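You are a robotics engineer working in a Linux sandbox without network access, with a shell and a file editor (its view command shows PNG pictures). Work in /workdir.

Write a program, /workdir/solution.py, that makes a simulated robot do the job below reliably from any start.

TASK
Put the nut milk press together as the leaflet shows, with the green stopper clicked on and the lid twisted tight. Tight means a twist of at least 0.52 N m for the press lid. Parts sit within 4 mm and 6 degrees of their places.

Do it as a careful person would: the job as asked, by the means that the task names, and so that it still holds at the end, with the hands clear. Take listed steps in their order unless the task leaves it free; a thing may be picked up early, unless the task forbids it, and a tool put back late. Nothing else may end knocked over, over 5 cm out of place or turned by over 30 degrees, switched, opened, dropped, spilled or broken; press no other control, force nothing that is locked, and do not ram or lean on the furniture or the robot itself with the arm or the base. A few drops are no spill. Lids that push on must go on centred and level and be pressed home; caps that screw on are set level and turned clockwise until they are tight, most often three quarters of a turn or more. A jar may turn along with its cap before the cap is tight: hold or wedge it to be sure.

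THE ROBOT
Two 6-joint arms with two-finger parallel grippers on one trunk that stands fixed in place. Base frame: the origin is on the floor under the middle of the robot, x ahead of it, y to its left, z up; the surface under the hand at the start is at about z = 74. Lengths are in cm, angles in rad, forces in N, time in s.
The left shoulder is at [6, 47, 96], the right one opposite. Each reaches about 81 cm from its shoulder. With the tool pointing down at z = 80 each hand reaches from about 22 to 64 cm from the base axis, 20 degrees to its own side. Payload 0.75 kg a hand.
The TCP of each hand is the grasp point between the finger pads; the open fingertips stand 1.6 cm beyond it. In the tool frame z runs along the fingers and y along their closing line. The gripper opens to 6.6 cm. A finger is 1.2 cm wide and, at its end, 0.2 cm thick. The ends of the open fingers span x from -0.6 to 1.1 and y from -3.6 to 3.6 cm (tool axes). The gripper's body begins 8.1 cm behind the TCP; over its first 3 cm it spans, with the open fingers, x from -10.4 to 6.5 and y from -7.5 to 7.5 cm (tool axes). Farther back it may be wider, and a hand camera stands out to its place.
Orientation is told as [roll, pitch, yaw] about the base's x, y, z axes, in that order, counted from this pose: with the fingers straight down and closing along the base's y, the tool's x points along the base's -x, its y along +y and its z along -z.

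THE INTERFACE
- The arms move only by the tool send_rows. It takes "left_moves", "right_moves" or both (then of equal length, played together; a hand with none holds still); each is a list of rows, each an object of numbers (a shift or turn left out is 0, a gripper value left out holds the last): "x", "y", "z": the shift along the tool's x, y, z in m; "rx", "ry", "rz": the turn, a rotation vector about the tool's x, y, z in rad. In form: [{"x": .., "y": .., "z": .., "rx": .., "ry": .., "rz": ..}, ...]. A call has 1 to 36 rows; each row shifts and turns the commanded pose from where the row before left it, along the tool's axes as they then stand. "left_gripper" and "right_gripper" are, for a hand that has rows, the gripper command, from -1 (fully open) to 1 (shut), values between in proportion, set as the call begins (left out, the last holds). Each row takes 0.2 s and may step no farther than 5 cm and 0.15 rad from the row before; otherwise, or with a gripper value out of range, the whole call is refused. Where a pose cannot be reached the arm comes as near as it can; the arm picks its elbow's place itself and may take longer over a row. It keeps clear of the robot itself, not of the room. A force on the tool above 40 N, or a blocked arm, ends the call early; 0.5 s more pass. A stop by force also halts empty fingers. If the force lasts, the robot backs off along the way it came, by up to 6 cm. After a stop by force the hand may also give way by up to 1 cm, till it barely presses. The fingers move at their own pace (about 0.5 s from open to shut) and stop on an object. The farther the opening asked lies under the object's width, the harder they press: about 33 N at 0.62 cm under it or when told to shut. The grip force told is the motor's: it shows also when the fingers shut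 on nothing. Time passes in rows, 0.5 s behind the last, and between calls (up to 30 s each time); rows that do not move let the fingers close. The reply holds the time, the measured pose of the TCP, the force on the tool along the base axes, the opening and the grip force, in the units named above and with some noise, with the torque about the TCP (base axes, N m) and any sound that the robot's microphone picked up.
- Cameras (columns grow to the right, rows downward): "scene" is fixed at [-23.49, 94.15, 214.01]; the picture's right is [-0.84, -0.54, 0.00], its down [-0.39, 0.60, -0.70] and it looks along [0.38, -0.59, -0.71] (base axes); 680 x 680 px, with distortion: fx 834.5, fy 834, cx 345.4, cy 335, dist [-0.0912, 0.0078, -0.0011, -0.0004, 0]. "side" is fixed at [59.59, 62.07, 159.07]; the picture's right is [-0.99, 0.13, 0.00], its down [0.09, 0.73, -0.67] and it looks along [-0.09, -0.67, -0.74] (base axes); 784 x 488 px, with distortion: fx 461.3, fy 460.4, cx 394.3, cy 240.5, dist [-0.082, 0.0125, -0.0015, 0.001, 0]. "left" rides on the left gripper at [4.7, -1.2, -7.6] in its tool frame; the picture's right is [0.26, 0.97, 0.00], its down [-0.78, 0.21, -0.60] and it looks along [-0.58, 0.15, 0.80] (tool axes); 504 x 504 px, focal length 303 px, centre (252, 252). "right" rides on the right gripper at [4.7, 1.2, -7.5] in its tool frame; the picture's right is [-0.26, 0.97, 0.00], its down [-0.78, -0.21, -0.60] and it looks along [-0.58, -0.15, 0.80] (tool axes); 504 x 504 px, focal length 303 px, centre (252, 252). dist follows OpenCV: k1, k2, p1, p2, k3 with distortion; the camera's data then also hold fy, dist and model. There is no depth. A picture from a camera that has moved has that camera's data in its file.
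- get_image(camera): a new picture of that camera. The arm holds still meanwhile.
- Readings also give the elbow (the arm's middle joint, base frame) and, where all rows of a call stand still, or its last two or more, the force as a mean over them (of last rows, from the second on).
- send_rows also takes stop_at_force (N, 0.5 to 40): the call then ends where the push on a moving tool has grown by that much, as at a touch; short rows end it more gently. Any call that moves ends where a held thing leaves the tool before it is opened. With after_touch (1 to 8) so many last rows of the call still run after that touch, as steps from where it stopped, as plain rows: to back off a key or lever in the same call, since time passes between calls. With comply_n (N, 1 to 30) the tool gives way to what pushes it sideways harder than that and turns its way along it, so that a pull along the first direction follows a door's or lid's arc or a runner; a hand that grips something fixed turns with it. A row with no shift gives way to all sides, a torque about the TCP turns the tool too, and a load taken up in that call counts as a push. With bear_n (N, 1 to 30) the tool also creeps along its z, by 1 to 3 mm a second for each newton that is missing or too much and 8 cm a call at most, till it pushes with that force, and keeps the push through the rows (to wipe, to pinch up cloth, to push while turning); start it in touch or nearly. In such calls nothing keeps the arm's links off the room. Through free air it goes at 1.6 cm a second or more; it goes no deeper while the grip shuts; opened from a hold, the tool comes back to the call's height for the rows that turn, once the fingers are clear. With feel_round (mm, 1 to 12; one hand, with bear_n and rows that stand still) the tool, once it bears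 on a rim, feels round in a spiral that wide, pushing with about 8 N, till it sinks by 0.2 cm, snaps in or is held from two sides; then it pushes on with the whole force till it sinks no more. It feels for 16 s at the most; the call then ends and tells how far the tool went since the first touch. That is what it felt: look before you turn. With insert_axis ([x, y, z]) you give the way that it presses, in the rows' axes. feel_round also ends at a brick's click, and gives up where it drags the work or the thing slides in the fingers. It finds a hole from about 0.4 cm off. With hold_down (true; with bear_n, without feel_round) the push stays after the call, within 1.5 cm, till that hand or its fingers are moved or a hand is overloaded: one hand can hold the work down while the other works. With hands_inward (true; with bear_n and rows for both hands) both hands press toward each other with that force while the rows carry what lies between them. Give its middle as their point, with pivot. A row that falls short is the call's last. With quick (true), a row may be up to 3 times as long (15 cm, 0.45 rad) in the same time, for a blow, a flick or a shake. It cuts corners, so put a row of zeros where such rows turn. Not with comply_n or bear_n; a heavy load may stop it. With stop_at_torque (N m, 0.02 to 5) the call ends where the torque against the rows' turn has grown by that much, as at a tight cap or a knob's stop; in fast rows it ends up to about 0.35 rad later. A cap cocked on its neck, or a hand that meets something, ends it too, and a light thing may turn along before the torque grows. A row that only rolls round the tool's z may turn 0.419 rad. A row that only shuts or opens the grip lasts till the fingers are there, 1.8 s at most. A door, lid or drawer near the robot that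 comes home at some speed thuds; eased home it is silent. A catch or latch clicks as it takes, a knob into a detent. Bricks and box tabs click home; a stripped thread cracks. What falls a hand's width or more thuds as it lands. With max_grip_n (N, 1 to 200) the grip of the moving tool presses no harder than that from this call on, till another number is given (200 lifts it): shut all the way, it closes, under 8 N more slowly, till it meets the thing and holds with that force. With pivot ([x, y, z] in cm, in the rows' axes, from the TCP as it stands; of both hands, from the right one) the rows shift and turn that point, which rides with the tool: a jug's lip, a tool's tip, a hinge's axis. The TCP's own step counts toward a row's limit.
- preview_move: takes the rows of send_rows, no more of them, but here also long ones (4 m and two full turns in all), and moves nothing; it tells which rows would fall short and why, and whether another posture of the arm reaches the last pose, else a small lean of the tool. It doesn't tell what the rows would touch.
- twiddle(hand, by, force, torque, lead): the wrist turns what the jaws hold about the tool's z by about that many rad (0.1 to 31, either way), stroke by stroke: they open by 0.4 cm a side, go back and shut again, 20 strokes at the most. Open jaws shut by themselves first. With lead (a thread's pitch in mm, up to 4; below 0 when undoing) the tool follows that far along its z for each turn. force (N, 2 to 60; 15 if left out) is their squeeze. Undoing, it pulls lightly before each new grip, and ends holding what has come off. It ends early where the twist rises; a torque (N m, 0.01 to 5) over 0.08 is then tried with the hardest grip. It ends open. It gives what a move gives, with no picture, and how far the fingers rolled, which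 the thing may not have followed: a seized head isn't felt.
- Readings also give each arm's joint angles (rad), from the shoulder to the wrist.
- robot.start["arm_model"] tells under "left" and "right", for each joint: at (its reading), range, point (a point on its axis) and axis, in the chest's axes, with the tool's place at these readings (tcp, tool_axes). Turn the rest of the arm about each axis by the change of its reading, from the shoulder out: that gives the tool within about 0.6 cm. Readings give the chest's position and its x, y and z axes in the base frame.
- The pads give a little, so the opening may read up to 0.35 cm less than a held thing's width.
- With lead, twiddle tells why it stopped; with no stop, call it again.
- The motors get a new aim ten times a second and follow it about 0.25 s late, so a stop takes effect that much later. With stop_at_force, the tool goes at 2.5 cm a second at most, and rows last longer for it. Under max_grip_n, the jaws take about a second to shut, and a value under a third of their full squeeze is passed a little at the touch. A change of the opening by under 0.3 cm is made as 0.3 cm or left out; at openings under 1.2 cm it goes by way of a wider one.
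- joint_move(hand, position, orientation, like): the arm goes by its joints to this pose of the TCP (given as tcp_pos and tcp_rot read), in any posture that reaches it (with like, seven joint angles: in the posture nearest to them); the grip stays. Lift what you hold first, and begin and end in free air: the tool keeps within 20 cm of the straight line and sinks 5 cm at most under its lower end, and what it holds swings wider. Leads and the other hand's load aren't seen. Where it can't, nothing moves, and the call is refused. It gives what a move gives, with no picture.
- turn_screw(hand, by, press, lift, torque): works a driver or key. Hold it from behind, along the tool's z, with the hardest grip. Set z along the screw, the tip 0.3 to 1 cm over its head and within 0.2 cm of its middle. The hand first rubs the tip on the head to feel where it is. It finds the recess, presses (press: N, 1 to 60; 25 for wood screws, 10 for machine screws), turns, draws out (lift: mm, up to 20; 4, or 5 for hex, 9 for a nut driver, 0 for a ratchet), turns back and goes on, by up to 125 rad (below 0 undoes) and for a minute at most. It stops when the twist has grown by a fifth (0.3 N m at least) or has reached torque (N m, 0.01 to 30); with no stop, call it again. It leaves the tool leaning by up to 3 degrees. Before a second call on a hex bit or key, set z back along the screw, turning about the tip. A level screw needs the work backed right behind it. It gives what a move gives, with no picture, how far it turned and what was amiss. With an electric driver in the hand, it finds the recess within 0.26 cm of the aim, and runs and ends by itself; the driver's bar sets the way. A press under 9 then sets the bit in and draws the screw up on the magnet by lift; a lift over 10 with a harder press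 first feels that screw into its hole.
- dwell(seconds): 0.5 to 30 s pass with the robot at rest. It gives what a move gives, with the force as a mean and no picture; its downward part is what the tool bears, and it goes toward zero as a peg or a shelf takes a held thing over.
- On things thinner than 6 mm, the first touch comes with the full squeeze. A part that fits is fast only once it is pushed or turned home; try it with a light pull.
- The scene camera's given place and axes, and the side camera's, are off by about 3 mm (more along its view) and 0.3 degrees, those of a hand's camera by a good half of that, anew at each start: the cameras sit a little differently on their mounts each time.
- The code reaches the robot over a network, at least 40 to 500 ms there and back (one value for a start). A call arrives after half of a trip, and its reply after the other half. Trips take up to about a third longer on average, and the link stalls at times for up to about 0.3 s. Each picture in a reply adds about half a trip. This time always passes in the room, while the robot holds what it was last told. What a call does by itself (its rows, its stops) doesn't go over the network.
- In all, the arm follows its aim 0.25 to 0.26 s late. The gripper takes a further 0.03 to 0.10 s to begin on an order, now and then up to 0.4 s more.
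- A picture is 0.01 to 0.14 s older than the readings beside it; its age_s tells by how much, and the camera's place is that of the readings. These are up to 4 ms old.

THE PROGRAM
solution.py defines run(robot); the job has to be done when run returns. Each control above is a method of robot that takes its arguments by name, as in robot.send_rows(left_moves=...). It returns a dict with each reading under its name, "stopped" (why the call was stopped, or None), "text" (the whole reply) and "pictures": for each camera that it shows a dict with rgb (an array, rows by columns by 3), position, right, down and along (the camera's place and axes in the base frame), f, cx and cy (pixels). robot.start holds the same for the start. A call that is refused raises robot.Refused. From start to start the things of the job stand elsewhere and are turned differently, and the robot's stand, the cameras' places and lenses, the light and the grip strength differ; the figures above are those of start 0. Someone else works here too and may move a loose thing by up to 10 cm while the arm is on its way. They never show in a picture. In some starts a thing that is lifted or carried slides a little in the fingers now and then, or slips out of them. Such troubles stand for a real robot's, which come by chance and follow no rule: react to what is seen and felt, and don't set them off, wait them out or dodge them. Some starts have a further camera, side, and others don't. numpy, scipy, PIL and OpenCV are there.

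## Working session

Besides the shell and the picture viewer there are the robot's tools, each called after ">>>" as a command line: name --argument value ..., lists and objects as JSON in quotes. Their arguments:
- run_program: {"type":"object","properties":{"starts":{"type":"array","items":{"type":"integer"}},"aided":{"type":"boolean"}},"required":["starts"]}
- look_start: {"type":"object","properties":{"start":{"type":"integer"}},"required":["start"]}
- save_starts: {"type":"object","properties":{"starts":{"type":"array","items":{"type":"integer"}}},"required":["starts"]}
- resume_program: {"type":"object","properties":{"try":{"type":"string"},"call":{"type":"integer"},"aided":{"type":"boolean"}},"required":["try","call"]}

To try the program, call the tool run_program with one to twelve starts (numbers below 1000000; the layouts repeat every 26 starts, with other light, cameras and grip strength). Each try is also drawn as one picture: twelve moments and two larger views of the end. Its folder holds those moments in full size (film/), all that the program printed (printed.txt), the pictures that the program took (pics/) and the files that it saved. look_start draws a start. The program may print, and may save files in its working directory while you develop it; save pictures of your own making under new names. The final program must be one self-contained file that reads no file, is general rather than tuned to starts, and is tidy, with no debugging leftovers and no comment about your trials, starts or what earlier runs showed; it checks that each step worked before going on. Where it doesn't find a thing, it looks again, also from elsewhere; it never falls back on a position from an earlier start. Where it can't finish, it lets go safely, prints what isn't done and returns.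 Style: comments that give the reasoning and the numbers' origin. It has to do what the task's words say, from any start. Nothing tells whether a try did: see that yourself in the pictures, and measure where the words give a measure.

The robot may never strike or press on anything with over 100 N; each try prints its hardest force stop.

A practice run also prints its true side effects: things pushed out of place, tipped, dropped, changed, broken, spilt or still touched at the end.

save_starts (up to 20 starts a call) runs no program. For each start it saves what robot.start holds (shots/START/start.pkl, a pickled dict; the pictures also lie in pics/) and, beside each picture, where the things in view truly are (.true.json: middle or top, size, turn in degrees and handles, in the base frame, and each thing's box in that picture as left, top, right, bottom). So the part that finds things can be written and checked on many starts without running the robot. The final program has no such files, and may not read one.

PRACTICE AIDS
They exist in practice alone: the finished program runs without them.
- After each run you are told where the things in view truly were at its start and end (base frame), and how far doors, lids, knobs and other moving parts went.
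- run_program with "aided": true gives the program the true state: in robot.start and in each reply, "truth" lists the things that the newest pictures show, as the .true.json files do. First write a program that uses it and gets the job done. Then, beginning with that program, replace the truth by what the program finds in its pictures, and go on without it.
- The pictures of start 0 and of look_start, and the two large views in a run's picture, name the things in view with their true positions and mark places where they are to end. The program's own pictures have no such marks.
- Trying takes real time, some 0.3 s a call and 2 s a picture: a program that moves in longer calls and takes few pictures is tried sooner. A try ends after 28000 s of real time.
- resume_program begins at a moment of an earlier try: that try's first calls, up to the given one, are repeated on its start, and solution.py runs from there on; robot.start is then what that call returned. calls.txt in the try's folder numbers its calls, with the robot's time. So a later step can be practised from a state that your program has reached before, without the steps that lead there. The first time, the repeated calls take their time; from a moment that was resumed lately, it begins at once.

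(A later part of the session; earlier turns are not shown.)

```bash
cd /workdir && ls -la . src tools runs shots && wc -l src/* tools/* && cat src/00_head.py src/10_geometry.py
```

```text
.:
total 40
drwxr-xr-x  8 agent agent 4096 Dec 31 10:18 .
drwxr-xr-x 22 root  root  4096 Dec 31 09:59 ..
drwxr-xr-x  2 agent agent 4096 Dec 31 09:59 pics
drwxr-xr-x  7 agent agent 4096 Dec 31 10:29 runs
drwxr-xr-x 18 agent agent 4096 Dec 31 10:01 shots
-rw-r--r--  1 agent agent 5414 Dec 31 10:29 solution.py
drwxr-xr-x  2 agent agent 4096 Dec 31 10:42 src
drwxr-xr-x  3 agent agent 4096 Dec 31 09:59 start0
drwxr-xr-x  2 agent agent 4096 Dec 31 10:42 tools

runs:
total 28
drwxr-xr-x 7 agent agent 4096 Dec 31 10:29 .
drwxr-xr-x 8 agent agent 4096 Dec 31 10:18 ..
drwxr-xr-x 4 agent agent 4096 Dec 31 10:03 002_start1
drwxr-xr-x 4 agent agent 4096 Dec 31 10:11 003_start1
drwxr-xr-x 4 agent agent 4096 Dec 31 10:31 004_start12
drwxr-xr-x 4 agent agent 4096 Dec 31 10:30 004_start3
drwxr-xr-x 4 agent agent 4096 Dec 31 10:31 004_start9

shots:
total 72
drwxr-xr-x 18 agent agent 4096 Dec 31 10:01 .
drwxr-xr-x  8 agent agent 4096 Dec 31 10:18 ..
drwxr-xr-x  3 agent agent 4096 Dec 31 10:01 0
drwxr-xr-x  3 agent agent 4096 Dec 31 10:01 1
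drwxr-xr-x  3 agent agent 4096 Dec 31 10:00 10
drwxr-xr-x  3 agent agent 4096 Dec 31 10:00 11
drwxr-xr-x  3 agent agent 4096 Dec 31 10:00 12
drwxr-xr-x  3 agent agent 4096 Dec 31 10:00 13
drwxr-xr-x  3 agent agent 4096 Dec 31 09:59 14
drwxr-xr-x  3 agent agent 4096 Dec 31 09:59 15
drwxr-xr-x  3 agent agent 4096 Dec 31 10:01 2
drwxr-xr-x  3 agent agent 4096 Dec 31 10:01 3
drwxr-xr-x  3 agent agent 4096 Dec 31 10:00 4
drwxr-xr-x  3 agent agent 4096 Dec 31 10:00 5
drwxr-xr-x  3 agent agent 4096 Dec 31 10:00 6
drwxr-xr-x  3 agent agent 4096 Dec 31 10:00 7
drwxr-xr-x  3 agent agent 4096 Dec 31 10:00 8
drwxr-xr-x  3 agent agent 4096 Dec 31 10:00 9

src:
total 68
drwxr-xr-x 2 agent agent  4096 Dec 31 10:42 .
drwxr-xr-x 8 agent agent  4096 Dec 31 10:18 ..
-rw-r--r-- 1 agent agent   302 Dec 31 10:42 00_head.py
-rw-r--r-- 1 agent agent  5598 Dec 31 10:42 10_geometry.py
-rw-r--r-- 1 agent agent  7268 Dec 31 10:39 20_shapes.py
-rw-r--r-- 1 agent agent  4363 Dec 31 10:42 25_models.py
-rw-r--r-- 1 agent agent 11992 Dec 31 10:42 30_vision.py
-rw-r--r-- 1 agent agent 12087 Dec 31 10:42 40_world.py
-rw-r--r-- 1 agent agent  7926 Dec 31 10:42 50_search.py

tools:
total 36
drwxr-xr-x 2 agent agent 4096 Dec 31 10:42 .
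drwxr-xr-x 8 agent agent 4096 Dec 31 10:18 ..
-rw-r--r-- 1 agent agent 3151 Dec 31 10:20 ba.py
-rwxr-xr-x 1 agent agent  217 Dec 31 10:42 build.sh
-rw-r--r-- 1 agent agent  265 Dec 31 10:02 common.py
-rw-r--r-- 1 agent agent 3628 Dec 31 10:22 dims.py
-rw-r--r-- 1 agent agent 3723 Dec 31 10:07 explib.py
-rw-r--r-- 1 agent agent  800 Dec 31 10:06 mont.py
-rw-r--r-- 1 agent agent 3831 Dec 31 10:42 off.py
   15 src/00_head.py
  147 src/10_geometry.py
  142 src/20_shapes.py
   79 src/25_models.py
  221 src/30_vision.py
  236 src/40_world.py
  154 src/50_search.py
   47 tools/ba.py
    7 tools/build.sh
    7 tools/common.py
   39 tools/dims.py
   69 tools/explib.py
   17 tools/mont.py
   62 tools/off.py
 1242 total
"""Assemble the nut milk press."""

import copy
import functools
import itertools
import math

import cv2
import numpy as np
from numpy.linalg import norm
from scipy.ndimage import gaussian_filter1d
from scipy.spatial import ConvexHull
from scipy.spatial.transform import Rotation

DEG = math.pi / 180
# ---------------------------------------------------------------------------
# Poses (4 x 4 matrices, cm) and the arms' kinematics
# ---------------------------------------------------------------------------

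UP = np.array([0.0, 0.0, 1.0])
FINGERS_DOWN = np.diag([-1.0, 1.0, -1.0])
HANDS = ("left", "right")


def rot(vector):
    return cv2.Rodrigues(np.asarray(vector, float))[0]


def rotvec(matrix):
    return Rotation.from_matrix(matrix[:3, :3]).as_rotvec()


def rot_y(angle):
    c, s = math.cos(angle), math.sin(angle)
    return np.array([[c, 0, s], [0, 1, 0], [-s, 0, c]])


def rot_z(angle):
    c, s = math.cos(angle), math.sin(angle)
    return np.array([[c, -s, 0], [s, c, 0], [0, 0, 1]])


def pose(position=(0, 0, 0), rotation=None):
    result = np.eye(4)
    result[:3, 3] = position
    if rotation is not None:
        result[:3, :3] = rotation
    return result


def inverse(frame):
    return pose(-frame[:3, :3].T @ frame[:3, 3], frame[:3, :3].T)


def apply(frame, points):
    return np.asarray(points, float) @ frame[:3, :3].T + frame[:3, 3]


def shifted(frame, shift):
    return pose(frame[:3, 3] + shift, frame[:3, :3])


def nudged(frame, change):
    """The frame shifted by change[:3] and turned about its own origin by change[3:]."""
    return pose(frame[:3, 3] + change[:3], rot(change[3:]) @ frame[:3, :3])


def difference(frame, origin):
    """The change that nudges origin into frame."""
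    return np.r_[frame[:3, 3] - origin[:3, 3], rotvec(frame[:3, :3] @ origin[:3, :3].T)]


def yaw_of(frame):
    return math.atan2(frame[1, 0] - frame[0, 1], frame[0, 0] + frame[1, 1])


def tilt_of(frame):
    return math.acos(min(1.0, max(-1.0, frame[2, 2])))


def wrap(angle):
    return (angle + math.pi) % (2 * math.pi) - math.pi


def unit(vectors):
    return vectors / np.maximum(norm(vectors, axis=-1, keepdims=True), 1e-9)


class Arm:
    """Kinematics of one arm: waist, shoulder, elbow and a roll-pitch-roll wrist.

    Lengths come from the robot's own arm model. Joint vectors hold the six
    moving joints, with the left arm's mirrored signs undone.
    """

    JOINTS = [0, 1, 3, 4, 5, 6]

    def __init__(self, model, chest):
        points = np.array(model["point"], float)
        mirror = model["axis"][0][2]
        self.signs = np.array([mirror, 1, 1, mirror, 1, mirror])
        self.limits = np.array(model["range"])[self.JOINTS]
        self.shoulder = points[1] + chest
        self.upper, self.fore = norm(points[3] - points[1]), norm(points[5] - points[3])
        self.tool = norm(model["tcp"] - points[5])
        self.crank = math.acos((points[3, 2] - points[1, 2]) / self.upper)
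        outward = rot_z(mirror * model["at"][0])[:, 0] @ (points[3] - points[1])
        self.crank = math.copysign(self.crank, outward) - model["at"][1]

    def chain(self, q):
        """A point on each joint's axis, the axes, and the tool's pose."""
        waist = rot_z(q[0])
        forearm = waist @ rot_y(q[1] + q[2])
        elbow = self.shoulder + self.upper * (waist @ rot_y(q[1] + self.crank))[:, 2]
        wrist = elbow + self.fore * forearm[:, 2]
        rolled = forearm @ rot_z(q[3])
        tool = rolled @ rot_y(q[4]) @ rot_z(q[5])
        points = np.array([self.shoulder, self.shoulder, elbow, wrist, wrist, wrist])
        axes = np.array([UP, waist[:, 1], waist[:, 1], forearm[:, 2], rolled[:, 1], tool[:, 2]])
        return points, axes, pose(wrist + self.tool * tool[:, 2], tool)

    def forward(self, q):
        return self.chain(q)[2]

    def jacobian(self, q):
        points, axes, tool = self.chain(q)
        return np.vstack([np.cross(axes, tool[:3, 3] - points).T, axes.T])

    def loads(self, q):
        """The lever of the hand's weight on each joint, as a share of a typical one."""
        along, pitch = q[1] + q[2], q[4]
        hand = math.sin(along) * math.cos(pitch) + math.cos(along) * math.sin(pitch) * math.cos(q[3])
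        elbow = self.fore * math.sin(along) + 0.5 * self.tool * hand
        shoulder = self.upper * math.sin(q[1] + self.crank) + elbow
        wrist = math.sin(along) * math.cos(pitch) * math.cos(q[3]) + math.cos(along) * math.sin(pitch)
        return np.array([0, shoulder / 55, elbow / 33, 0, wrist / 0.6, 0])

    def links(self, q):
        """Poses of the upper arm and the forearm, with z along each."""
        points = self.chain(q)[0]
        return [pose(points[1], rot_z(q[0]) @ rot_y(q[1] + self.crank)),
                pose(points[2], rot_z(q[0]) @ rot_y(q[1] + q[2]))]

    def stretch(self, tool):
        """Distance from the shoulder to the wrist."""
        return norm(tool[:3, 3] - self.tool * tool[:3, 2] - self.shoulder)

    def joints(self, tool):
        """The elbow-up, wrist-down posture for a tool pose (fully stretched if too far)."""
        x, y, z = tool[:3, 3] - self.tool * tool[:3, 2] - self.shoulder
        cosine = (x * x + y * y + z * z - self.upper ** 2 - self.fore ** 2) / (2 * self.upper * self.fore)
        bend, waist = math.acos(min(1.0, cosine)), math.atan2(y, x)
        lean = math.atan2(math.hypot(x, y), z) - math.atan2(
            self.fore * math.sin(bend), self.upper + self.fore * math.cos(bend))
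        m = (rot_z(waist) @ rot_y(lean + bend)).T @ tool[:3, :3]
        return np.array([waist, lean - self.crank, bend + self.crank, math.atan2(m[1, 2], m[0, 2]),
                         math.acos(min(1.0, m[2, 2])), math.atan2(m[2, 1], -m[2, 0])])


def read_pose(reply, hand):
    turn = Rotation.from_euler("xyz", reply[hand + "_tcp_rot"]).as_matrix()
    return pose(reply[hand + "_tcp_pos"], turn @ FINGERS_DOWN)
```

```bash
cd /workdir && cat src/20_shapes.py src/25_models.py
```

```text
# ---------------------------------------------------------------------------
# Shapes: what a ray hits, and where edges are to be expected
# ---------------------------------------------------------------------------


def along_line(start, end, spacing):
    """Points and tangents on a straight edge, kept off its corners."""
    start, end = np.asarray(start, float), np.asarray(end, float)
    count = int(norm(end - start) / spacing + 0.3)
    share = (np.arange(count)[:, None] + 0.5) / max(count, 1)
    return start + share * (end - start), np.tile(unit(end - start), (count, 1))


class Lathe:
    """A profile of (radius, height) corners swept round an upright axis.

    The profile runs outward along the underside, up the outside and inward over
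    the top, so the solid is always on its left. With gap, the shape is cut away
    where |y| is smaller than that.
    """

    def __init__(self, material, profile, centre=(0.0, 0.0), gap=0.0, sharp=True):
        self.material, self.gap, self.sharp = material, gap, sharp
        self.profile = np.array(profile, float)
        self.centre = np.array([*centre, 0.0])
        self.start = self.profile[:-1]
        self.step = np.diff(self.profile, axis=0)
        self.normal = unit(self.step[:, ::-1] * [1, -1])

    def hits(self, origin, rays):
        """Distance, upward part of the normal and cosine of incidence, per ray and face."""
        origin = origin - self.centre
        (r0, z0), (dr, dz), (nr, nz) = self.start.T, self.step.T, self.normal.T
        x, y, z = rays.T[:, :, None]
        flat, mixed, offset = x * x + y * y, origin[0] * x + origin[1] * y, origin[:2] @ origin[:2]
        g0, g1 = nr * r0 - nz * (origin[2] - z0), -nz * z
        a, b, c = nr * nr * flat - g1 * g1, nr * nr * mixed - g0 * g1, nr * nr * offset - g0 * g0
        with np.errstate(all="ignore"):
            t = np.where(nr == 0, -g0 / g1, (-b - np.sign(nr) * np.sqrt(b * b - a * c)) / a)
            radius = np.sqrt(offset + 2 * mixed * t + flat * t * t)
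            share = np.where(nr == 0, (radius - r0) / dr, (origin[2] + t * z - z0) / dz)
            facing = -(nr * (mixed + flat * t) / radius + nz * z)
            good = (t > 0) & (share >= 0) & (share <= 1) & (facing > 0)
            if self.gap:
                good &= abs(origin[1] + t * y) > self.gap
        return np.where(good, t, np.inf), np.broadcast_to(nz, t.shape), np.where(good, facing, 0)

    def edges(self, eye, spacing):
        """The circles at the profile's corners and the outlines of its walls."""
        eye = eye - self.centre
        for radius, height in np.unique(self.profile, axis=0):
            if radius > 0:
                angle = np.linspace(0, 2 * math.pi, max(8, int(6.28 * radius / spacing)), False)
                c, s = np.cos(angle), np.sin(angle)
                keep = abs(radius * s) >= 1.1 * self.gap
                yield (np.c_[radius * c, radius * s, 0 * c + height][keep] + self.centre,
                       np.c_[-s, c, 0 * c][keep])
        for (r0, z0), (dr, dz), (nr, nz) in zip(self.start, self.step, self.normal):
            cosine = (nr * r0 + nz * (z0 - eye[2])) / (nr * norm(eye[:2]) + 1e-12)
            for side in (-1, 1) if abs(cosine) < 1 else ():
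                turn = rot_z(math.atan2(eye[1], eye[0]) + side * math.acos(cosine))
                yield along_line(turn @ [r0, 0, z0] + self.centre,
                                 turn @ [r0 + dr, 0, z0 + dz] + self.centre, spacing)

    def bounds(self):
        radius, top = self.profile.max(axis=0)
        return self.centre + [[-radius, -radius, self.profile[:, 1].min()], [radius, radius, top]]

    def distance(self, points, core=0.0):
        """Distance from the upright cylinder that encloses the shape (negative inside)."""
        radius, top = self.profile.max(axis=0)
        aside = norm(np.maximum(abs(points - self.centre)[..., :2] - core, 0), axis=-1) - radius
        above = np.maximum(points[..., 2] - top, self.profile[:, 1].min() - points[..., 2])
        return np.where((aside > 0) & (above > 0), np.hypot(aside, above), np.maximum(aside, above))


class Slab(Lathe):
    """A low profile swept round a rectangle: a tray or plate with rounded corners."""

    def __init__(self, material, profile, core):
        super().__init__(material, profile)
        self.core = np.array(core, float)

    def hits(self, origin, rays):
        # The walls are so low that a ray meets a face where it changes sides
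        # between the heights of the face's two ends.
        t = (self.profile[:, 1] - origin[2]) / np.minimum(rays[:, 2:], -1e-6)
        beyond = [np.maximum(abs(origin[k] + t * rays[:, k:k + 1]) - self.core[k], 0) for k in (0, 1)]
        outside = np.hypot(*beyond) >= self.profile[:, 0]
        good = (outside[:, :-1] != outside[:, 1:]) & (t[:, 1:] > 0)
        t = np.where(good, (t[:, :-1] + t[:, 1:]) / 2, np.inf)
        upward = np.broadcast_to(self.normal[:, 1], t.shape)
        return t, upward, np.where(upward > 0.9, -rays[:, 2:], 0.5)

    def edges(self, eye, spacing):
        for radius, height in self.profile[self.profile[:, 0] > 0]:
            for quarter in range(4):
                turn = rot_z(quarter * math.pi / 2)
                a, b = self.core[::-1] if quarter % 2 else self.core
                yield along_line(turn @ [a + radius, -b, height], turn @ [a + radius, b, height], spacing)
                angle = np.linspace(0, math.pi / 2, int(1.57 * radius / spacing) + 2)
                c, s = np.cos(angle), np.sin(angle)
                yield (np.c_[a + radius * c, b + radius * s, 0 * c + height] @ turn.T,
                       np.c_[-s, c, 0 * c] @ turn.T)

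    def bounds(self):
        return super().bounds() + np.outer([-1, 1], [*self.core, 0])

    def distance(self, points):
        return super().distance(points, self.core)


class Hull:
    """A convex solid round some corners; ridges are the pairs of them that show as edges."""

    def __init__(self, material, corners, ridges=()):
        self.material, self.sharp, self.ridges = material, bool(ridges), ridges
        self.corners = np.array(corners, float)
        self.planes = np.unique(ConvexHull(self.corners).equations.round(7), axis=0)

    def hits(self, origin, rays):
        slope = rays @ self.planes[:, :3].T + 1e-12
        t = -(self.planes @ [*origin, 1]) / slope
        entry, leave = np.where(slope < 0, t, -np.inf), np.where(slope > 0, t, np.inf).min(axis=1)
        face, entry = entry.argmax(axis=1), entry.max(axis=1)
        t = np.where((entry < leave) & (entry > 0), entry, np.inf)
        return t[:, None], self.planes[face, 2:3], -slope[np.arange(len(rays)), face, None]

    def edges(self, eye, spacing):
        for first, second in self.ridges:
            yield along_line(self.corners[first], self.corners[second], spacing)

    def bounds(self):
        return np.array([self.corners.min(axis=0), self.corners.max(axis=0)])

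    def distance(self, points):
        return (points @ self.planes[:, :3].T + self.planes[:, 3]).max(axis=-1)


def box(material, low, high, sharp=True):
    ridges = [(i, i + bit) for i in range(8) for bit in (1, 2, 4) if sharp and not i & bit]
    return Hull(material, list(itertools.product(*zip(low, high))), ridges)
# ---------------------------------------------------------------------------
# The things of the job and the gripper. Sizes are in cm, triangulated from
# close hand-camera views; each origin is the middle of the thing's underside.
# ---------------------------------------------------------------------------


def ring(material, inner, outer, bottom, top, **options):
    return Lathe(material, [(inner, bottom), (outer, bottom), (outer, top), (inner, top),
                            (inner, bottom)], **options)


def glint(inner, outer, height):
    """The end face of a clear wall, which shows denser than the wall itself."""
    return Lathe("clear", [(outer, height), (inner, height)], sharp=False)


def cup(outside, inside):
    return [Lathe(outside, [(0, 0), (2.5, 0), (2.89, 7.6), (2.67, 7.6)]),
            Lathe(inside, [(2.67, 7.6), (2.3, 0.3), (0, 0.3)], sharp=False)]


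TRAY = [Slab("blue", [(2.0, 0), (1.9, 1.05), (1.62, 1.05), (1.35, 0.4), (0, 0.4)], (11.1, 13.1))]

# The base's x axis points from the pulp side to the milk side, its y axis to the back.
SHAPES = {
    "base": [Slab("plate", [(3.1, 0), (3.1, 1.3), (0, 1.3)], (11.1, 3.5)),
             Lathe("red", [(6.4, 1.3), (6.2, 10.03), (0, 10.03)]),
             ring("black", 5.65, 6.2, 10.03, 10.73, gap=1.9),
             Lathe("steel", [(0.6, 10.03), (0.6, 13.2), (0, 13.2)], sharp=False),
             Lathe("steel", [(3.24, 1.78), (2.85, 1.78)], centre=(10.4, 0)),
             Lathe("steel", [(3.24, 1.78), (2.85, 1.78)], centre=(-10.4, 0))],
    "left tray": TRAY,
    "right tray": TRAY,
    "pulp cup": cup("grey", "soot"),
    "milk cup": cup("white", "shaded"),
    "bowl": [ring("clear", 5.24, 5.49, 0.48, 7.0), ring("clear", 0.88, 5.49, 0, 0.48),
             glint(5.24, 5.49, 7.0), glint(5.24, 5.49, 0.48),
             box("white", (5.3, -1.0, 0.1), (10.2, 1.0, 1.7)),
             box("black", (-10.15, -1.34, 0.1), (-5.3, 1.34, 2.3)),
             Lathe("black", [(0.46, 1.7), (0.46, 2.57), (0, 2.57)], centre=(8.9, 0))],
    "stopper": [Lathe("green", [(0, 0), (0.88, 0), (0.88, 2.2), (0, 2.2)])],
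    "cage": [ring("black", 4.66, 5.05, 0, 0.8), ring("black", 4.68, 5.05, 5.0, 6.0),
             box("black", (4.7, -0.45, 0.8), (5.0, 0.45, 5.0)),
             box("black", (-5.0, -0.45, 0.8), (-4.7, 0.45, 5.0)),
             box("white", (-0.49, 4.68, 0.8), (0.49, 5.0, 5.0)),
             box("white", (-0.49, -5.0, 0.8), (0.49, -4.68, 5.0))],
    "strainer": [ring("orange", 4.12, 5.05, 6.05, 6.4),
                 Lathe("mesh", [(0, 0), (3.15, 0), (4.35, 6.05)]),
                 Lathe("sieve", [(4.12, 6.05), (2.95, 0.3), (0, 0.3)], sharp=False)],
    "auger": [Lathe("brown", [(0, 0), (2.2, 0), (3.1, 4.25)], sharp=False),
              Lathe("brown", [(3.1, 4.25), (3.1, 4.96), (0.8, 5.62)]),
              Lathe("steel", [(0.8, 5.62), (0.8, 7.5), (0, 7.5)])],
    "lid": [ring("clear", 5.57, 5.95, 0, 1.03), ring("clear", 2.55, 5.95, 1.03, 1.42),
            ring("clear", 2.55, 2.95, 1.42, 6.8), glint(2.55, 2.95, 6.8), glint(5.57, 5.95, 1.03)],
    "pusher": [Lathe("black", [(0, 0), (2.4, 0), (2.4, 3.8), (3.07, 3.8), (3.07, 4.27), (1.0, 4.27)]),
               Lathe("black", [(1.0, 4.27), (1.0, 6.6), (0, 6.6)])],
}
FIXTURES = ("base", "left tray", "right tray")
TRAY_FLOOR = 0.4


@functools.lru_cache(maxsize=64)
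def fingers(opening):
    """Both fingers in the tool's axes: a blade that tapers to the tip, and its root."""
    blade = ([(x, y, 1.65) for y in (0, 0.21) for x in (-0.13, 0.87)]
             + [(x, y, -3.2) for y in (0.48, 2.31) for x in (-1.87, 1.85)])
    root = [(x, y, z) for y in (0.55, 2.4)
            for z, *ends in ((-3.3, -1.8, 1.8), (-4.7, -2.6, 2.8), (-5.3, -2.8, 3.1), (-8.1, -2, 2))
            for x in ends]
    return [Hull("black", [(x, side * (y + opening / 2), z) for x, y, z in corners], ridges)
            for corners, ridges in ((blade, [(0, 1), (0, 4), (3, 7)]), (root, ()))
            for side in (1, -1)]


# Rail, motor, hand camera and the block opposite it, in the tool's axes.
GRIPPER_BODY = [box("black", low, high, sharp=False) for low, high in (
    ((-2.5, -7.5, -10.6), (2.5, 7.5, -8.1)), ((-3.0, -3.2, -21.0), (3.4, 3.2, -8.1)),
    ((3.9, -2.6, -9.6), (6.5, 2.6, -7.0)), ((-10.4, -3.0, -15.0), (-3.0, 3.0, -9.5)))]
ARM_LINK = box("black", (-6.0, -5.0, -3.0), (3.5, 5.0, 33.0), sharp=False)
```

```bash
cd /workdir && cat src/30_vision.py src/40_world.py
```

```text
# ---------------------------------------------------------------------------
# Pictures: predicted edges and where they really lie
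# ---------------------------------------------------------------------------

TABLE_Z = 74.0

# Colours of well-lit upward faces, as the hand cameras show them.
COLOURS = {
    "table": (172, 182, 168), "blue": (120, 148, 176), "plate": (58, 55, 54),
    "red": (160, 50, 42), "black": (44, 43, 44), "steel": (165, 162, 155),
    "white": (205, 203, 198), "grey": (64, 66, 68), "green": (35, 115, 62),
    "orange": (190, 130, 48), "mesh": (118, 130, 145), "sieve": (90, 78, 70),
    "brown": (72, 50, 42), "clear": (160, 152, 142), "shaded": (150, 146, 140),
    "soot": (24, 22, 22),
}
CLEAR_OPACITY = 0.25     # share of the background that one face of clear plastic hides
PROFILE = np.arange(-5.75, 6, 0.5)     # pixels across an edge at which it is predicted
LENS_BLUR = 1.0          # pixels


def tones(rgb):
    """Log brightness and two log colour ratios: steps in them ignore exposure and cast.

    The offset keeps the grain of dark pixels down. Colour counts double, since
    shadows change it less than they change brightness.
    """
    mix = np.array([[0.33, 0.34, 0.33], [1.0, 0.0, -1.0], [-0.6, 1.2, -0.6]], np.float32)
    return np.log(np.asarray(rgb, np.float32) + 25) @ mix.T


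@functools.lru_cache(maxsize=256)
def enclosing_ball(shape):
    low, high = shape.bounds()
    return (low + high) / 2, norm(high - low) / 2


def trace(bodies, eye, rays):
    """The colour seen along each ray, and the distance to the first opaque face."""
    with np.errstate(all="ignore"):
        depth = np.where(rays[:, 2] < 0, (TABLE_Z - 1 - eye[2]) / rays[:, 2], np.inf)
    colour = np.tile(np.array(COLOURS["table"], float), (len(rays), 1))
    veils = []
    for shapes, frame in bodies:
        origin, local = (eye - frame[:3, 3]) @ frame[:3, :3], rays @ frame[:3, :3]
        for shape in shapes:
            middle, radius = enclosing_ball(shape)
            middle = middle - origin
            reach = middle @ middle - radius ** 2
            near = np.flatnonzero(local @ middle > (math.sqrt(reach) if reach > 0 else -np.inf))
            if not len(near):
                continue
            t, upward, facing = shape.hits(origin, local[near])
            light = 0.58 + np.where(upward > 0, 0.34, 0.1) * upward + 0.1 * facing
            if shape.material == "clear":
                veils.append((near, t, 0.4 + 0.6 * light))
                continue
            first = np.arange(len(near)), t.argmin(axis=1)
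            front = t[first] < depth[near]
            depth[near[front]] = t[first][front]
            colour[near[front]] = np.outer(light[first][front], COLOURS[shape.material])
    for near, t, light in veils:
        front = t < depth[near, None]
        count = front.sum(axis=1)
        through = ((1 - CLEAR_OPACITY) ** count)[:, None]
        own = np.outer((light * front).sum(axis=1) / np.maximum(count, 1), COLOURS["clear"])
        colour[near] = through * colour[near] + (1 - through) * own
    return colour, depth


class View:
    """One picture with its lens. Points are given in the camera's axes."""

    def __init__(self, name, picture):
        self.name = name
        self.rgb = np.asarray(picture["rgb"])
        self.size = np.array(self.rgb.shape[1::-1])
        self.focal = np.array([picture["f"], picture.get("fy", picture["f"])], float)
        self.middle = np.array([picture["cx"], picture["cy"]], float) - 0.5
        self.dist = np.array(picture.get("dist", np.zeros(5)), float)
        u, _, v = np.linalg.svd(np.c_[picture["right"], picture["down"], picture["along"]])
        self.told = pose(picture["position"], u @ v)
        self.tones = tones(cv2.GaussianBlur(self.rgb.astype(np.float32), (0, 0), 0.6))
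        self.free = np.full(self.rgb.shape[:2], np.inf, np.float32)     # depth up to the robot
        self.slopes = {}

    def pixels(self, points):
        ahead = np.maximum(points[..., 2], 0.05)
        x, y = np.clip(points[..., 0] / ahead, -50, 50), np.clip(points[..., 1] / ahead, -50, 50)
        if self.dist.any():
            k1, k2, p1, p2, k3 = self.dist
            rr = np.minimum(x * x + y * y, 2.0)
            scale = 1 + rr * (k1 + rr * (k2 + rr * k3))
            x, y = (x * scale + 2 * p1 * x * y + p2 * (rr + 2 * x * x),
                    y * scale + p1 * (rr + 2 * y * y) + 2 * p2 * x * y)
        return np.stack([x, y], axis=-1) * self.focal + self.middle

    def rays(self, pixels):
        flat = ((pixels - self.middle) / self.focal).reshape(-1, 1, 2)
        if self.dist.any() and len(flat):
            flat = cv2.undistortPoints(flat, np.eye(3), self.dist)
        return unit(np.c_[flat[:, 0], np.ones(len(flat))])

    def mask(self, camera, robot):
        """Note where the robot's own bodies are in the way, with a margin of a few pixels."""
        rows, columns = np.mgrid[1:self.size[1]:3, 1:self.size[0]:3]
        rays = self.rays(np.stack([columns, rows], axis=-1))
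        _, distance = trace(robot, camera[:3, 3], rays @ camera[:3, :3].T)
        depth = (distance * rays[:, 2]).reshape(rows.shape).astype(np.float32)
        self.free = cv2.resize(cv2.erode(depth, np.ones((3, 3))), tuple(map(int, self.size)),
                               interpolation=cv2.INTER_NEAREST)

    def shows(self, points, margin=0.0):
        """Which points fall inside the picture and no more than margin behind the robot."""
        pixels = self.pixels(points)
        inside = (points[..., 2] > 1) & np.all((pixels > 4) & (pixels < self.size - 5), axis=-1)
        column, row = np.moveaxis(np.clip(np.rint(pixels), 0, self.size - 1).astype(int), -1, 0)
        return inside & (points[..., 2] < self.free[row, column] + margin)

    def sample(self, image, pixels):
        return cv2.remap(image, pixels.astype(np.float32), None, cv2.INTER_LINEAR,
                         borderMode=cv2.BORDER_REPLICATE)

    def gradients(self, blur):
        """Tone gradients along columns and rows, scaled so that any distinct edge counts 1."""
        blur = round(2 * blur) / 2
        if blur not in self.slopes:
            down, right = np.gradient(cv2.GaussianBlur(self.tones, (0, 0), blur), axis=(0, 1))
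            size = np.sqrt((down ** 2 + right ** 2).sum(axis=2))
            nearby = cv2.dilate(size, np.ones((2 * round(blur) + 1,) * 2))
            scale = np.hypot(nearby, 0.035 / blur)[..., None]
            self.slopes[blur] = right / scale, down / scale
        return self.slopes[blur]


class Outline:
    """The visible edge points of one body in one view, each with its expected look."""

    def __init__(self, view, camera, body, bodies, spacing_px=5.0, margin=0.0):
        shapes, frame = body
        self.view, self.to_camera = view, inverse(camera) @ frame
        eye = apply(inverse(frame), camera[:3, 3])
        spacing = spacing_px * max(norm(eye), 12.0) / view.focal[0]
        found = [edge for shape in shapes if shape.sharp for edge in shape.edges(eye, spacing)]
        points, tangents = (np.vstack(part) for part in zip(*found))
        keep = view.shows(apply(self.to_camera, points), margin)
        bodies = bodies if keep.any() else []
        offsets = apply(frame, points[keep]) - camera[:3, 3]
        keep[keep] = trace(bodies, camera[:3, 3], unit(offsets))[1] > norm(offsets, axis=1) - 0.5
        points, tangents = points[keep], tangents[keep]
        pixels = view.pixels(apply(self.to_camera, points))
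        along = unit(view.pixels(apply(self.to_camera, points + 0.01 * tangents)) - pixels)
        normals = along[:, ::-1] * [1, -1]
        across = pixels[:, None] + PROFILE[:, None] * normals[:, None]
        colour, _ = trace(bodies, camera[:3, 3], view.rays(across) @ camera[:3, :3].T)
        steps = np.diff(tones(colour).reshape(len(points), len(PROFILE), 3), axis=1)
        # A point speaks for its body only where its own step is the main one nearby.
        own = norm(steps[:, len(PROFILE) // 2 - 1], axis=1)
        keep = (own > 0.02) & (own > 0.6 * norm(steps, axis=2).max(axis=1, initial=0))
        colour = colour.reshape(len(points), len(PROFILE), 3)[keep]
        blurred = tones(gaussian_filter1d(colour, 2 * LENS_BLUR, axis=1, mode="nearest"))
        self.points, self.tangents = points[keep], tangents[keep]
        self.pixels, self.normals = pixels[keep], normals[keep]
        self.looks = np.diff(blurred, axis=1)[:, 3:-3]
        # Faint creases depend on where the light comes from, so they count for less.
        self.weights = np.clip(own[keep] / 0.5, 0.3, 1.0)

    def __len__(self):
        return len(self.points)

    def likeness(self, reach):
        """Shifts across the edges, and how well the picture matches there (-1 to 1)."""
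        width = self.looks.shape[1]
        shifts = np.arange(-reach, reach + 0.25, 0.5)
        across = np.arange(len(shifts) + width) * 0.5 - reach - width / 4
        spots = self.pixels[:, None] + across[:, None] * self.normals[:, None]
        along = self.normals[:, None, ::-1] * [1, -1]
        seen = np.diff(sum(self.view.sample(self.view.tones, spots + k * along)
                           for k in (-1.5, 0, 1.5)) / 3, axis=1)
        windows = np.lib.stride_tricks.sliding_window_view(seen, width, axis=1)
        taper = np.hanning(width + 4)[2:-2]
        product = np.einsum("nsck,nkc,k->ns", windows, self.looks, taper, optimize=True)
        energy = np.einsum("nsck,k->ns", windows ** 2, taper)
        expected = np.einsum("nkc,k->n", self.looks ** 2, taper)[:, None]
        # An edge much fainter than predicted, or lost in the grain, matches poorly.
        return shifts, product / np.sqrt(expected * (energy + 0.04 * expected + 2e-5))

    def matches(self, reach):
        """For each point the best shift within reach, favouring near ones, and its quality."""
        shifts, score = self.likeness(reach + 0.5)
        before, middle, after = score[:, :-2], score[:, 1:-1], score[:, 2:]
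        peaks = np.where((middle >= before) & (middle >= after), middle, 0)
        best = np.arange(len(score)), (peaks * (1 - 0.3 * (shifts[1:-1] / reach) ** 2)).argmax(axis=1)
        bend = np.minimum(before[best] - 2 * middle[best] + after[best], -1e-6)
        fraction = np.clip((before[best] - after[best]) / (2 * bend), -1, 1)
        return shifts[1:-1][best[1]] + 0.5 * fraction, peaks[best]

    def support(self):
        """The weight of the points that have their edge right where it is predicted."""
        shift, quality = self.matches(2.5)
        return self.weights @ ((quality > 0.6) & (abs(shift) < 1.3))

    def sensitivity(self):
        """How far each point moves across its edge as the body is nudged in the camera's axes."""
        here = apply(self.to_camera, self.points)
        moved = self.view.pixels(here[:, None] + 1e-3 * np.eye(3)) - self.pixels[:, None]
        pull = np.einsum("nkc,nc->nk", moved, self.normals) / 1e-3
        return np.c_[pull, np.cross(here - self.to_camera[:3, 3], pull)]

    def rough_scores(self, placings, blur, most=60):
        """For many poses of the body in the camera's axes: matched and visible weight."""
        some = np.unique(np.linspace(0, len(self) - 1, most).astype(int))
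        turns = placings[:, :3, :3].transpose(0, 2, 1)
        points = self.points[some] @ turns + placings[:, None, :3, 3]
        pixels = self.view.pixels(points)
        along = unit(self.view.pixels(points + 0.01 * self.tangents[some] @ turns) - pixels)
        steps = np.einsum("nkc,k->nc", self.looks[some], np.hanning(self.looks.shape[1]) ** 2)
        right, down = (np.einsum("knc,nc->kn", self.view.sample(slope, pixels), unit(steps))
                       for slope in self.view.gradients(blur))
        match = np.maximum(right * along[..., 1] - down * along[..., 0], 0) ** 3
        weight = self.view.shows(points) * self.weights[some] * len(self) / len(some)
        return (match * weight).sum(axis=1), weight.sum(axis=1)
# ---------------------------------------------------------------------------
# What the robot believes: one Kalman filter over cameras, arms and things
# ---------------------------------------------------------------------------


def sigmas(sideways, upward, tilt, yaw):
    """Standard deviations of a nudge, from cm and degrees."""
    return np.array([sideways, sideways, upward, tilt * DEG, tilt * DEG, yaw * DEG])


# The first three follow the errors stated for this robot. The arm's error is
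# an offset on each joint plus a sag that grows with the joint's lever; PLAY is
# what that leaves unexplained, and is forgotten as the arm moves on.
FIXED_CAMERA = sigmas(0.4, 0.4, 0.3, 0.3)
MOUNT = sigmas(0.2, 0.2, 0.17, 0.17)
JOINT_ERRORS = np.array([0.6, 0.8, 1.2, 2.0, 2.5, 2.0, 0.5, 0.5, 0.7]) * DEG
PLAY = sigmas(0.08, 0.1, 0.25, 0.25)
SEEN = 0.4     # share of an outline that has to match; chance gives about 0.1, a true fit 0.7


class World:
    """Poses of everything, as a mean and covariance of nudges from reference poses."""

    def __init__(self, start):
        self.arms = {hand: Arm(start["arm_model"][hand], np.round(start["chest position"], 1))
                     for hand in HANDS}
        self.mounts = {hand: inverse(read_pose(start, hand)) @ View(hand, start["pictures"][hand]).told
                       for hand in HANDS}
        self.fixed_cameras = [name for name in start["pictures"] if name not in HANDS]
        self.slots, self.mean, self.cov = {}, np.zeros(0), np.zeros((0, 0))
        self.anchors = {}     # thing -> (hand that holds it or None, reference pose)
        self.joints, self.openings = {}, {}
        for name in self.fixed_cameras:
            self.reset(name, FIXED_CAMERA)
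        for hand in HANDS:
            self.reset(hand + " mount", MOUNT)
            self.reset(hand + " joints", JOINT_ERRORS)
            self.reset(hand + " play", PLAY)
        self.note(start)

    def fork(self):
        """A copy on which a guess can be tried."""
        other = copy.copy(self)
        other.slots, other.anchors = dict(self.slots), dict(self.anchors)
        other.mean, other.cov = self.mean.copy(), self.cov.copy()
        return other

    def adopt(self, other):
        self.slots, self.anchors, self.mean, self.cov = other.slots, other.anchors, other.mean, other.cov

    def reset(self, name, spread):
        if name not in self.slots:
            self.slots[name] = np.arange(len(spread)) + len(self.mean)
            self.mean, self.cov = np.pad(self.mean, (0, len(spread))), np.pad(self.cov, (0, len(spread)))
        self.fade(name, 0.0, spread)

    def fade(self, name, kept, spread):
        slot = self.slots[name]
        self.mean[slot] *= kept
        self.cov[slot, :] *= kept
        self.cov[:, slot] *= kept
        self.loosen(name, math.sqrt(1 - kept ** 2) * spread)

    def loosen(self, name, spread):
        self.cov[self.slots[name], self.slots[name]] += spread ** 2

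    def note(self, reply):
        """Take in the readings of a reply."""
        for hand in HANDS:
            joints = self.arms[hand].joints(read_pose(reply, hand))
            travel = norm(wrap(joints - self.joints.get(hand, joints)))
            self.fade(hand + " play", math.exp(-max(travel - 0.003, 0) / 0.4), PLAY)
            self.joints[hand], self.openings[hand] = joints, max(reply[hand + "_gripper_width"], 0.0)

    # -- poses --------------------------------------------------------------

    def tool(self, hand, mean=None, joints=None):
        """Where the tool truly is at these joint readings."""
        mean = self.mean if mean is None else mean
        joints = self.joints[hand] if joints is None else joints
        errors = mean[self.slots[hand + " joints"]]
        true = joints + errors[:6]
        true[[1, 2, 4]] += errors[6:] * self.arms[hand].loads(joints)[[1, 2, 4]]
        return nudged(self.arms[hand].forward(true), mean[self.slots[hand + " play"]])

    def joints_for(self, hand, tool):
        """The joint readings at which the tool truly has this pose."""
        arm, aim = self.arms[hand], tool
        for _ in range(3):
            aim = nudged(aim, difference(tool, self.tool(hand, joints=arm.joints(aim))))
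        return arm.joints(aim)

    def camera(self, view, mean=None):
        mean = self.mean if mean is None else mean
        if view.name in HANDS:
            mount = nudged(self.mounts[view.name], mean[self.slots[view.name + " mount"]])
            return self.tool(view.name, mean) @ mount
        return nudged(view.told, mean[self.slots[view.name]])

    def frame(self, name, mean=None):
        """The pose of a thing or, for a hand's name, of its fingers."""
        mean = self.mean if mean is None else mean
        if name in HANDS:
            return self.tool(name, mean)
        holder, anchor = self.anchors[name]
        local = anchor @ nudged(np.eye(4), mean[self.slots[name]])
        return self.tool(holder, mean) @ local if holder else local

    def derivative(self, function, names, mean):
        """How a pose that depends on these cameras, hands and things changes with the state."""
        names = set(names) | {self.anchors[name][0] for name in names if name in self.anchors}
        columns = [slot for key, slot in self.slots.items()
                   if key in names or (key not in SHAPES and key.split()[0] in names)]
        here, result = function(mean), np.zeros((6, len(mean)))
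        for column in np.concatenate(columns):
            probe = mean.copy()
            probe[column] += 1e-5
            there = function(probe)
            turn = there[:3, :3] @ here[:3, :3].T
            result[:, column] = np.r_[(there - here)[:3, 3], turn[2, 1], turn[0, 2], turn[1, 0]] / 1e-5
        return result

    def put(self, name, frame, spread):
        self.anchors[name] = None, frame
        self.reset(name, spread)

    def hand_over(self, name, holder):
        """From now on the thing rides with this hand (None: it stands); its pose stays."""
        def relative(mean):
            frame = self.frame(name, mean)
            return inverse(self.tool(holder, mean)) @ frame if holder else frame

        anchor, slot = relative(self.mean), self.slots[name]
        change = np.eye(len(self.mean))
        change[slot] = self.derivative(lambda mean: inverse(anchor) @ relative(mean), [name, holder], self.mean)
        self.cov = change @ self.cov @ change.T
        self.mean[slot] = 0
        self.anchors[name] = holder, anchor

    # -- pictures -----------------------------------------------------------

    def bodies(self, mean=None):
        result = {name: (SHAPES[name], self.frame(name, mean)) for name in self.anchors}
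        result.update({hand: (fingers(self.openings[hand]), self.tool(hand, mean)) for hand in HANDS})
        return result

    def mask(self, view):
        robot = []
        for hand, arm in self.arms.items():
            housing = [] if hand == view.name else GRIPPER_BODY
            robot.append((fingers(self.openings[hand]) + housing, self.tool(hand)))
            robot += [([ARM_LINK], frame) for frame in arm.links(self.joints[hand])]
        view.mask(self.camera(view), robot)

    def outlines(self, views, names, mean, spacing_px=5.0):
        """(name, outline) for each of the things that a view shows enough of."""
        bodies = self.bodies(mean)
        for view in views:
            camera = self.camera(view, mean)
            for name in names:
                if name not in HANDS or name == view.name:
                    coarse = 2.0 if name in HANDS or name.endswith("tray") else 1.0
                    fine = 0.6 if name == "stopper" else 1.0
                    outline = Outline(view, camera, bodies[name], list(bodies.values()),
                                      spacing_px * coarse * fine, margin=20.0 * (name in HANDS))
                    if len(outline) >= 5:
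                        yield name, outline

    def coupling(self, view, name, mean):
        return self.derivative(lambda probe: inverse(self.camera(view, probe)) @ self.frame(name, probe),
                               [view.name, name], mean)

    def scan(self, views, names):
        """A first guess of the state where it is too uncertain to follow the nearest edges.

        Draws states from the belief and narrows in on those that the pictures favour.
        """
        random = np.random.default_rng(0)
        found = [(outline, self.coupling(outline.view, name, self.mean))
                 for name, outline in self.outlines(views, names, self.mean, 8.0)]
        if not found:
            return self.mean
        values, vectors = np.linalg.eigh(self.cov)
        root = vectors * np.sqrt(np.maximum(values, 0))
        best = np.zeros((1, len(self.mean)))
        for count, width, blur in ((4000, 1.2, 4.0), (1500, 0.35, 3.0), (1000, 0.2, 2.0), (1000, 0.1, 1.5)):
            draws = np.vstack([best, best[random.integers(len(best), size=count)]
                               + width * random.standard_normal((count, len(values))) @ root.T])
            score = 0.0
            for outline, coupling in found:
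                changes = draws @ coupling.T
                placings = np.tile(outline.to_camera, (len(draws), 1, 1))
                placings[:, :3, 3] += changes[:, :3]
                placings[:, :3, :3] = Rotation.from_rotvec(changes[:, 3:]).as_matrix() @ placings[0, :3, :3]
                score = score + outline.rough_scores(placings, blur)[0]
            best = draws[np.argsort(-score)[:15]]
        return self.mean + best[0]

    def fit(self, views, names, guess=None, reaches=(7.0, 4.0, 2.5)):
        """Pull the belief onto the edges of these things (an iterated Kalman update)."""
        mean, cov = (self.mean if guess is None else guess).copy(), self.cov
        couplings = {}
        for limit in reaches:
            terms = []
            for name, outline in self.outlines(views, [*names, *HANDS], mean):
                key = outline.view.name, name
                if key not in couplings:
                    couplings[key] = self.coupling(outline.view, name, mean)
                slopes = outline.sensitivity()
                spread = slopes @ couplings[key] @ self.cov @ couplings[key].T
                reach = min(limit, round(2.5 + 2.5 * math.sqrt((spread * slopes).sum(axis=1).max())))
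                # Flaws of the shape and of the lighting move a whole outline at once.
                flaw = 0.01 + 0.2 * norm(outline.to_camera[:3, 3]) / outline.view.focal[0]
                terms.append((couplings[key], slopes, reach, *outline.matches(reach), outline.weights,
                              np.diag(sigmas(flaw, 2 * flaw, 0.15, 0.15) ** 2)))
            step = np.zeros(len(mean))
            for _ in range(6):
                information, pull = np.zeros_like(self.cov), np.zeros(len(mean))
                for coupling, slopes, reach, shift, quality, weights, flaw in terms:
                    miss = (shift - slopes @ (coupling @ step)) / (0.45 * reach)
                    weighted = slopes.T * (4 * weights * np.maximum(quality - 0.5, 0) / (1 + miss ** 2) ** 2)
                    damped = coupling.T @ np.linalg.inv(np.eye(6) + weighted @ slopes @ flaw)
                    information += damped @ (weighted @ slopes) @ coupling
                    pull += damped @ (weighted @ shift)
                cov = np.linalg.solve(np.eye(len(mean)) + self.cov @ information, self.cov)
                step = self.mean - mean + cov @ (pull - information @ (self.mean - mean))
            mean = mean + step
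        self.mean, self.cov = mean, (cov + cov.T) / 2

    def supports(self, views, names):
        """For each thing in view, the share of its outline that the pictures bear out."""
        matched, total = {}, {}
        for name, outline in self.outlines(views, names, self.mean):
            matched[name] = matched.get(name, 0) + outline.support()
            total[name] = total.get(name, 0) + outline.weights.sum()
        return {name: matched[name] / (total[name] + 2) for name in total}
```

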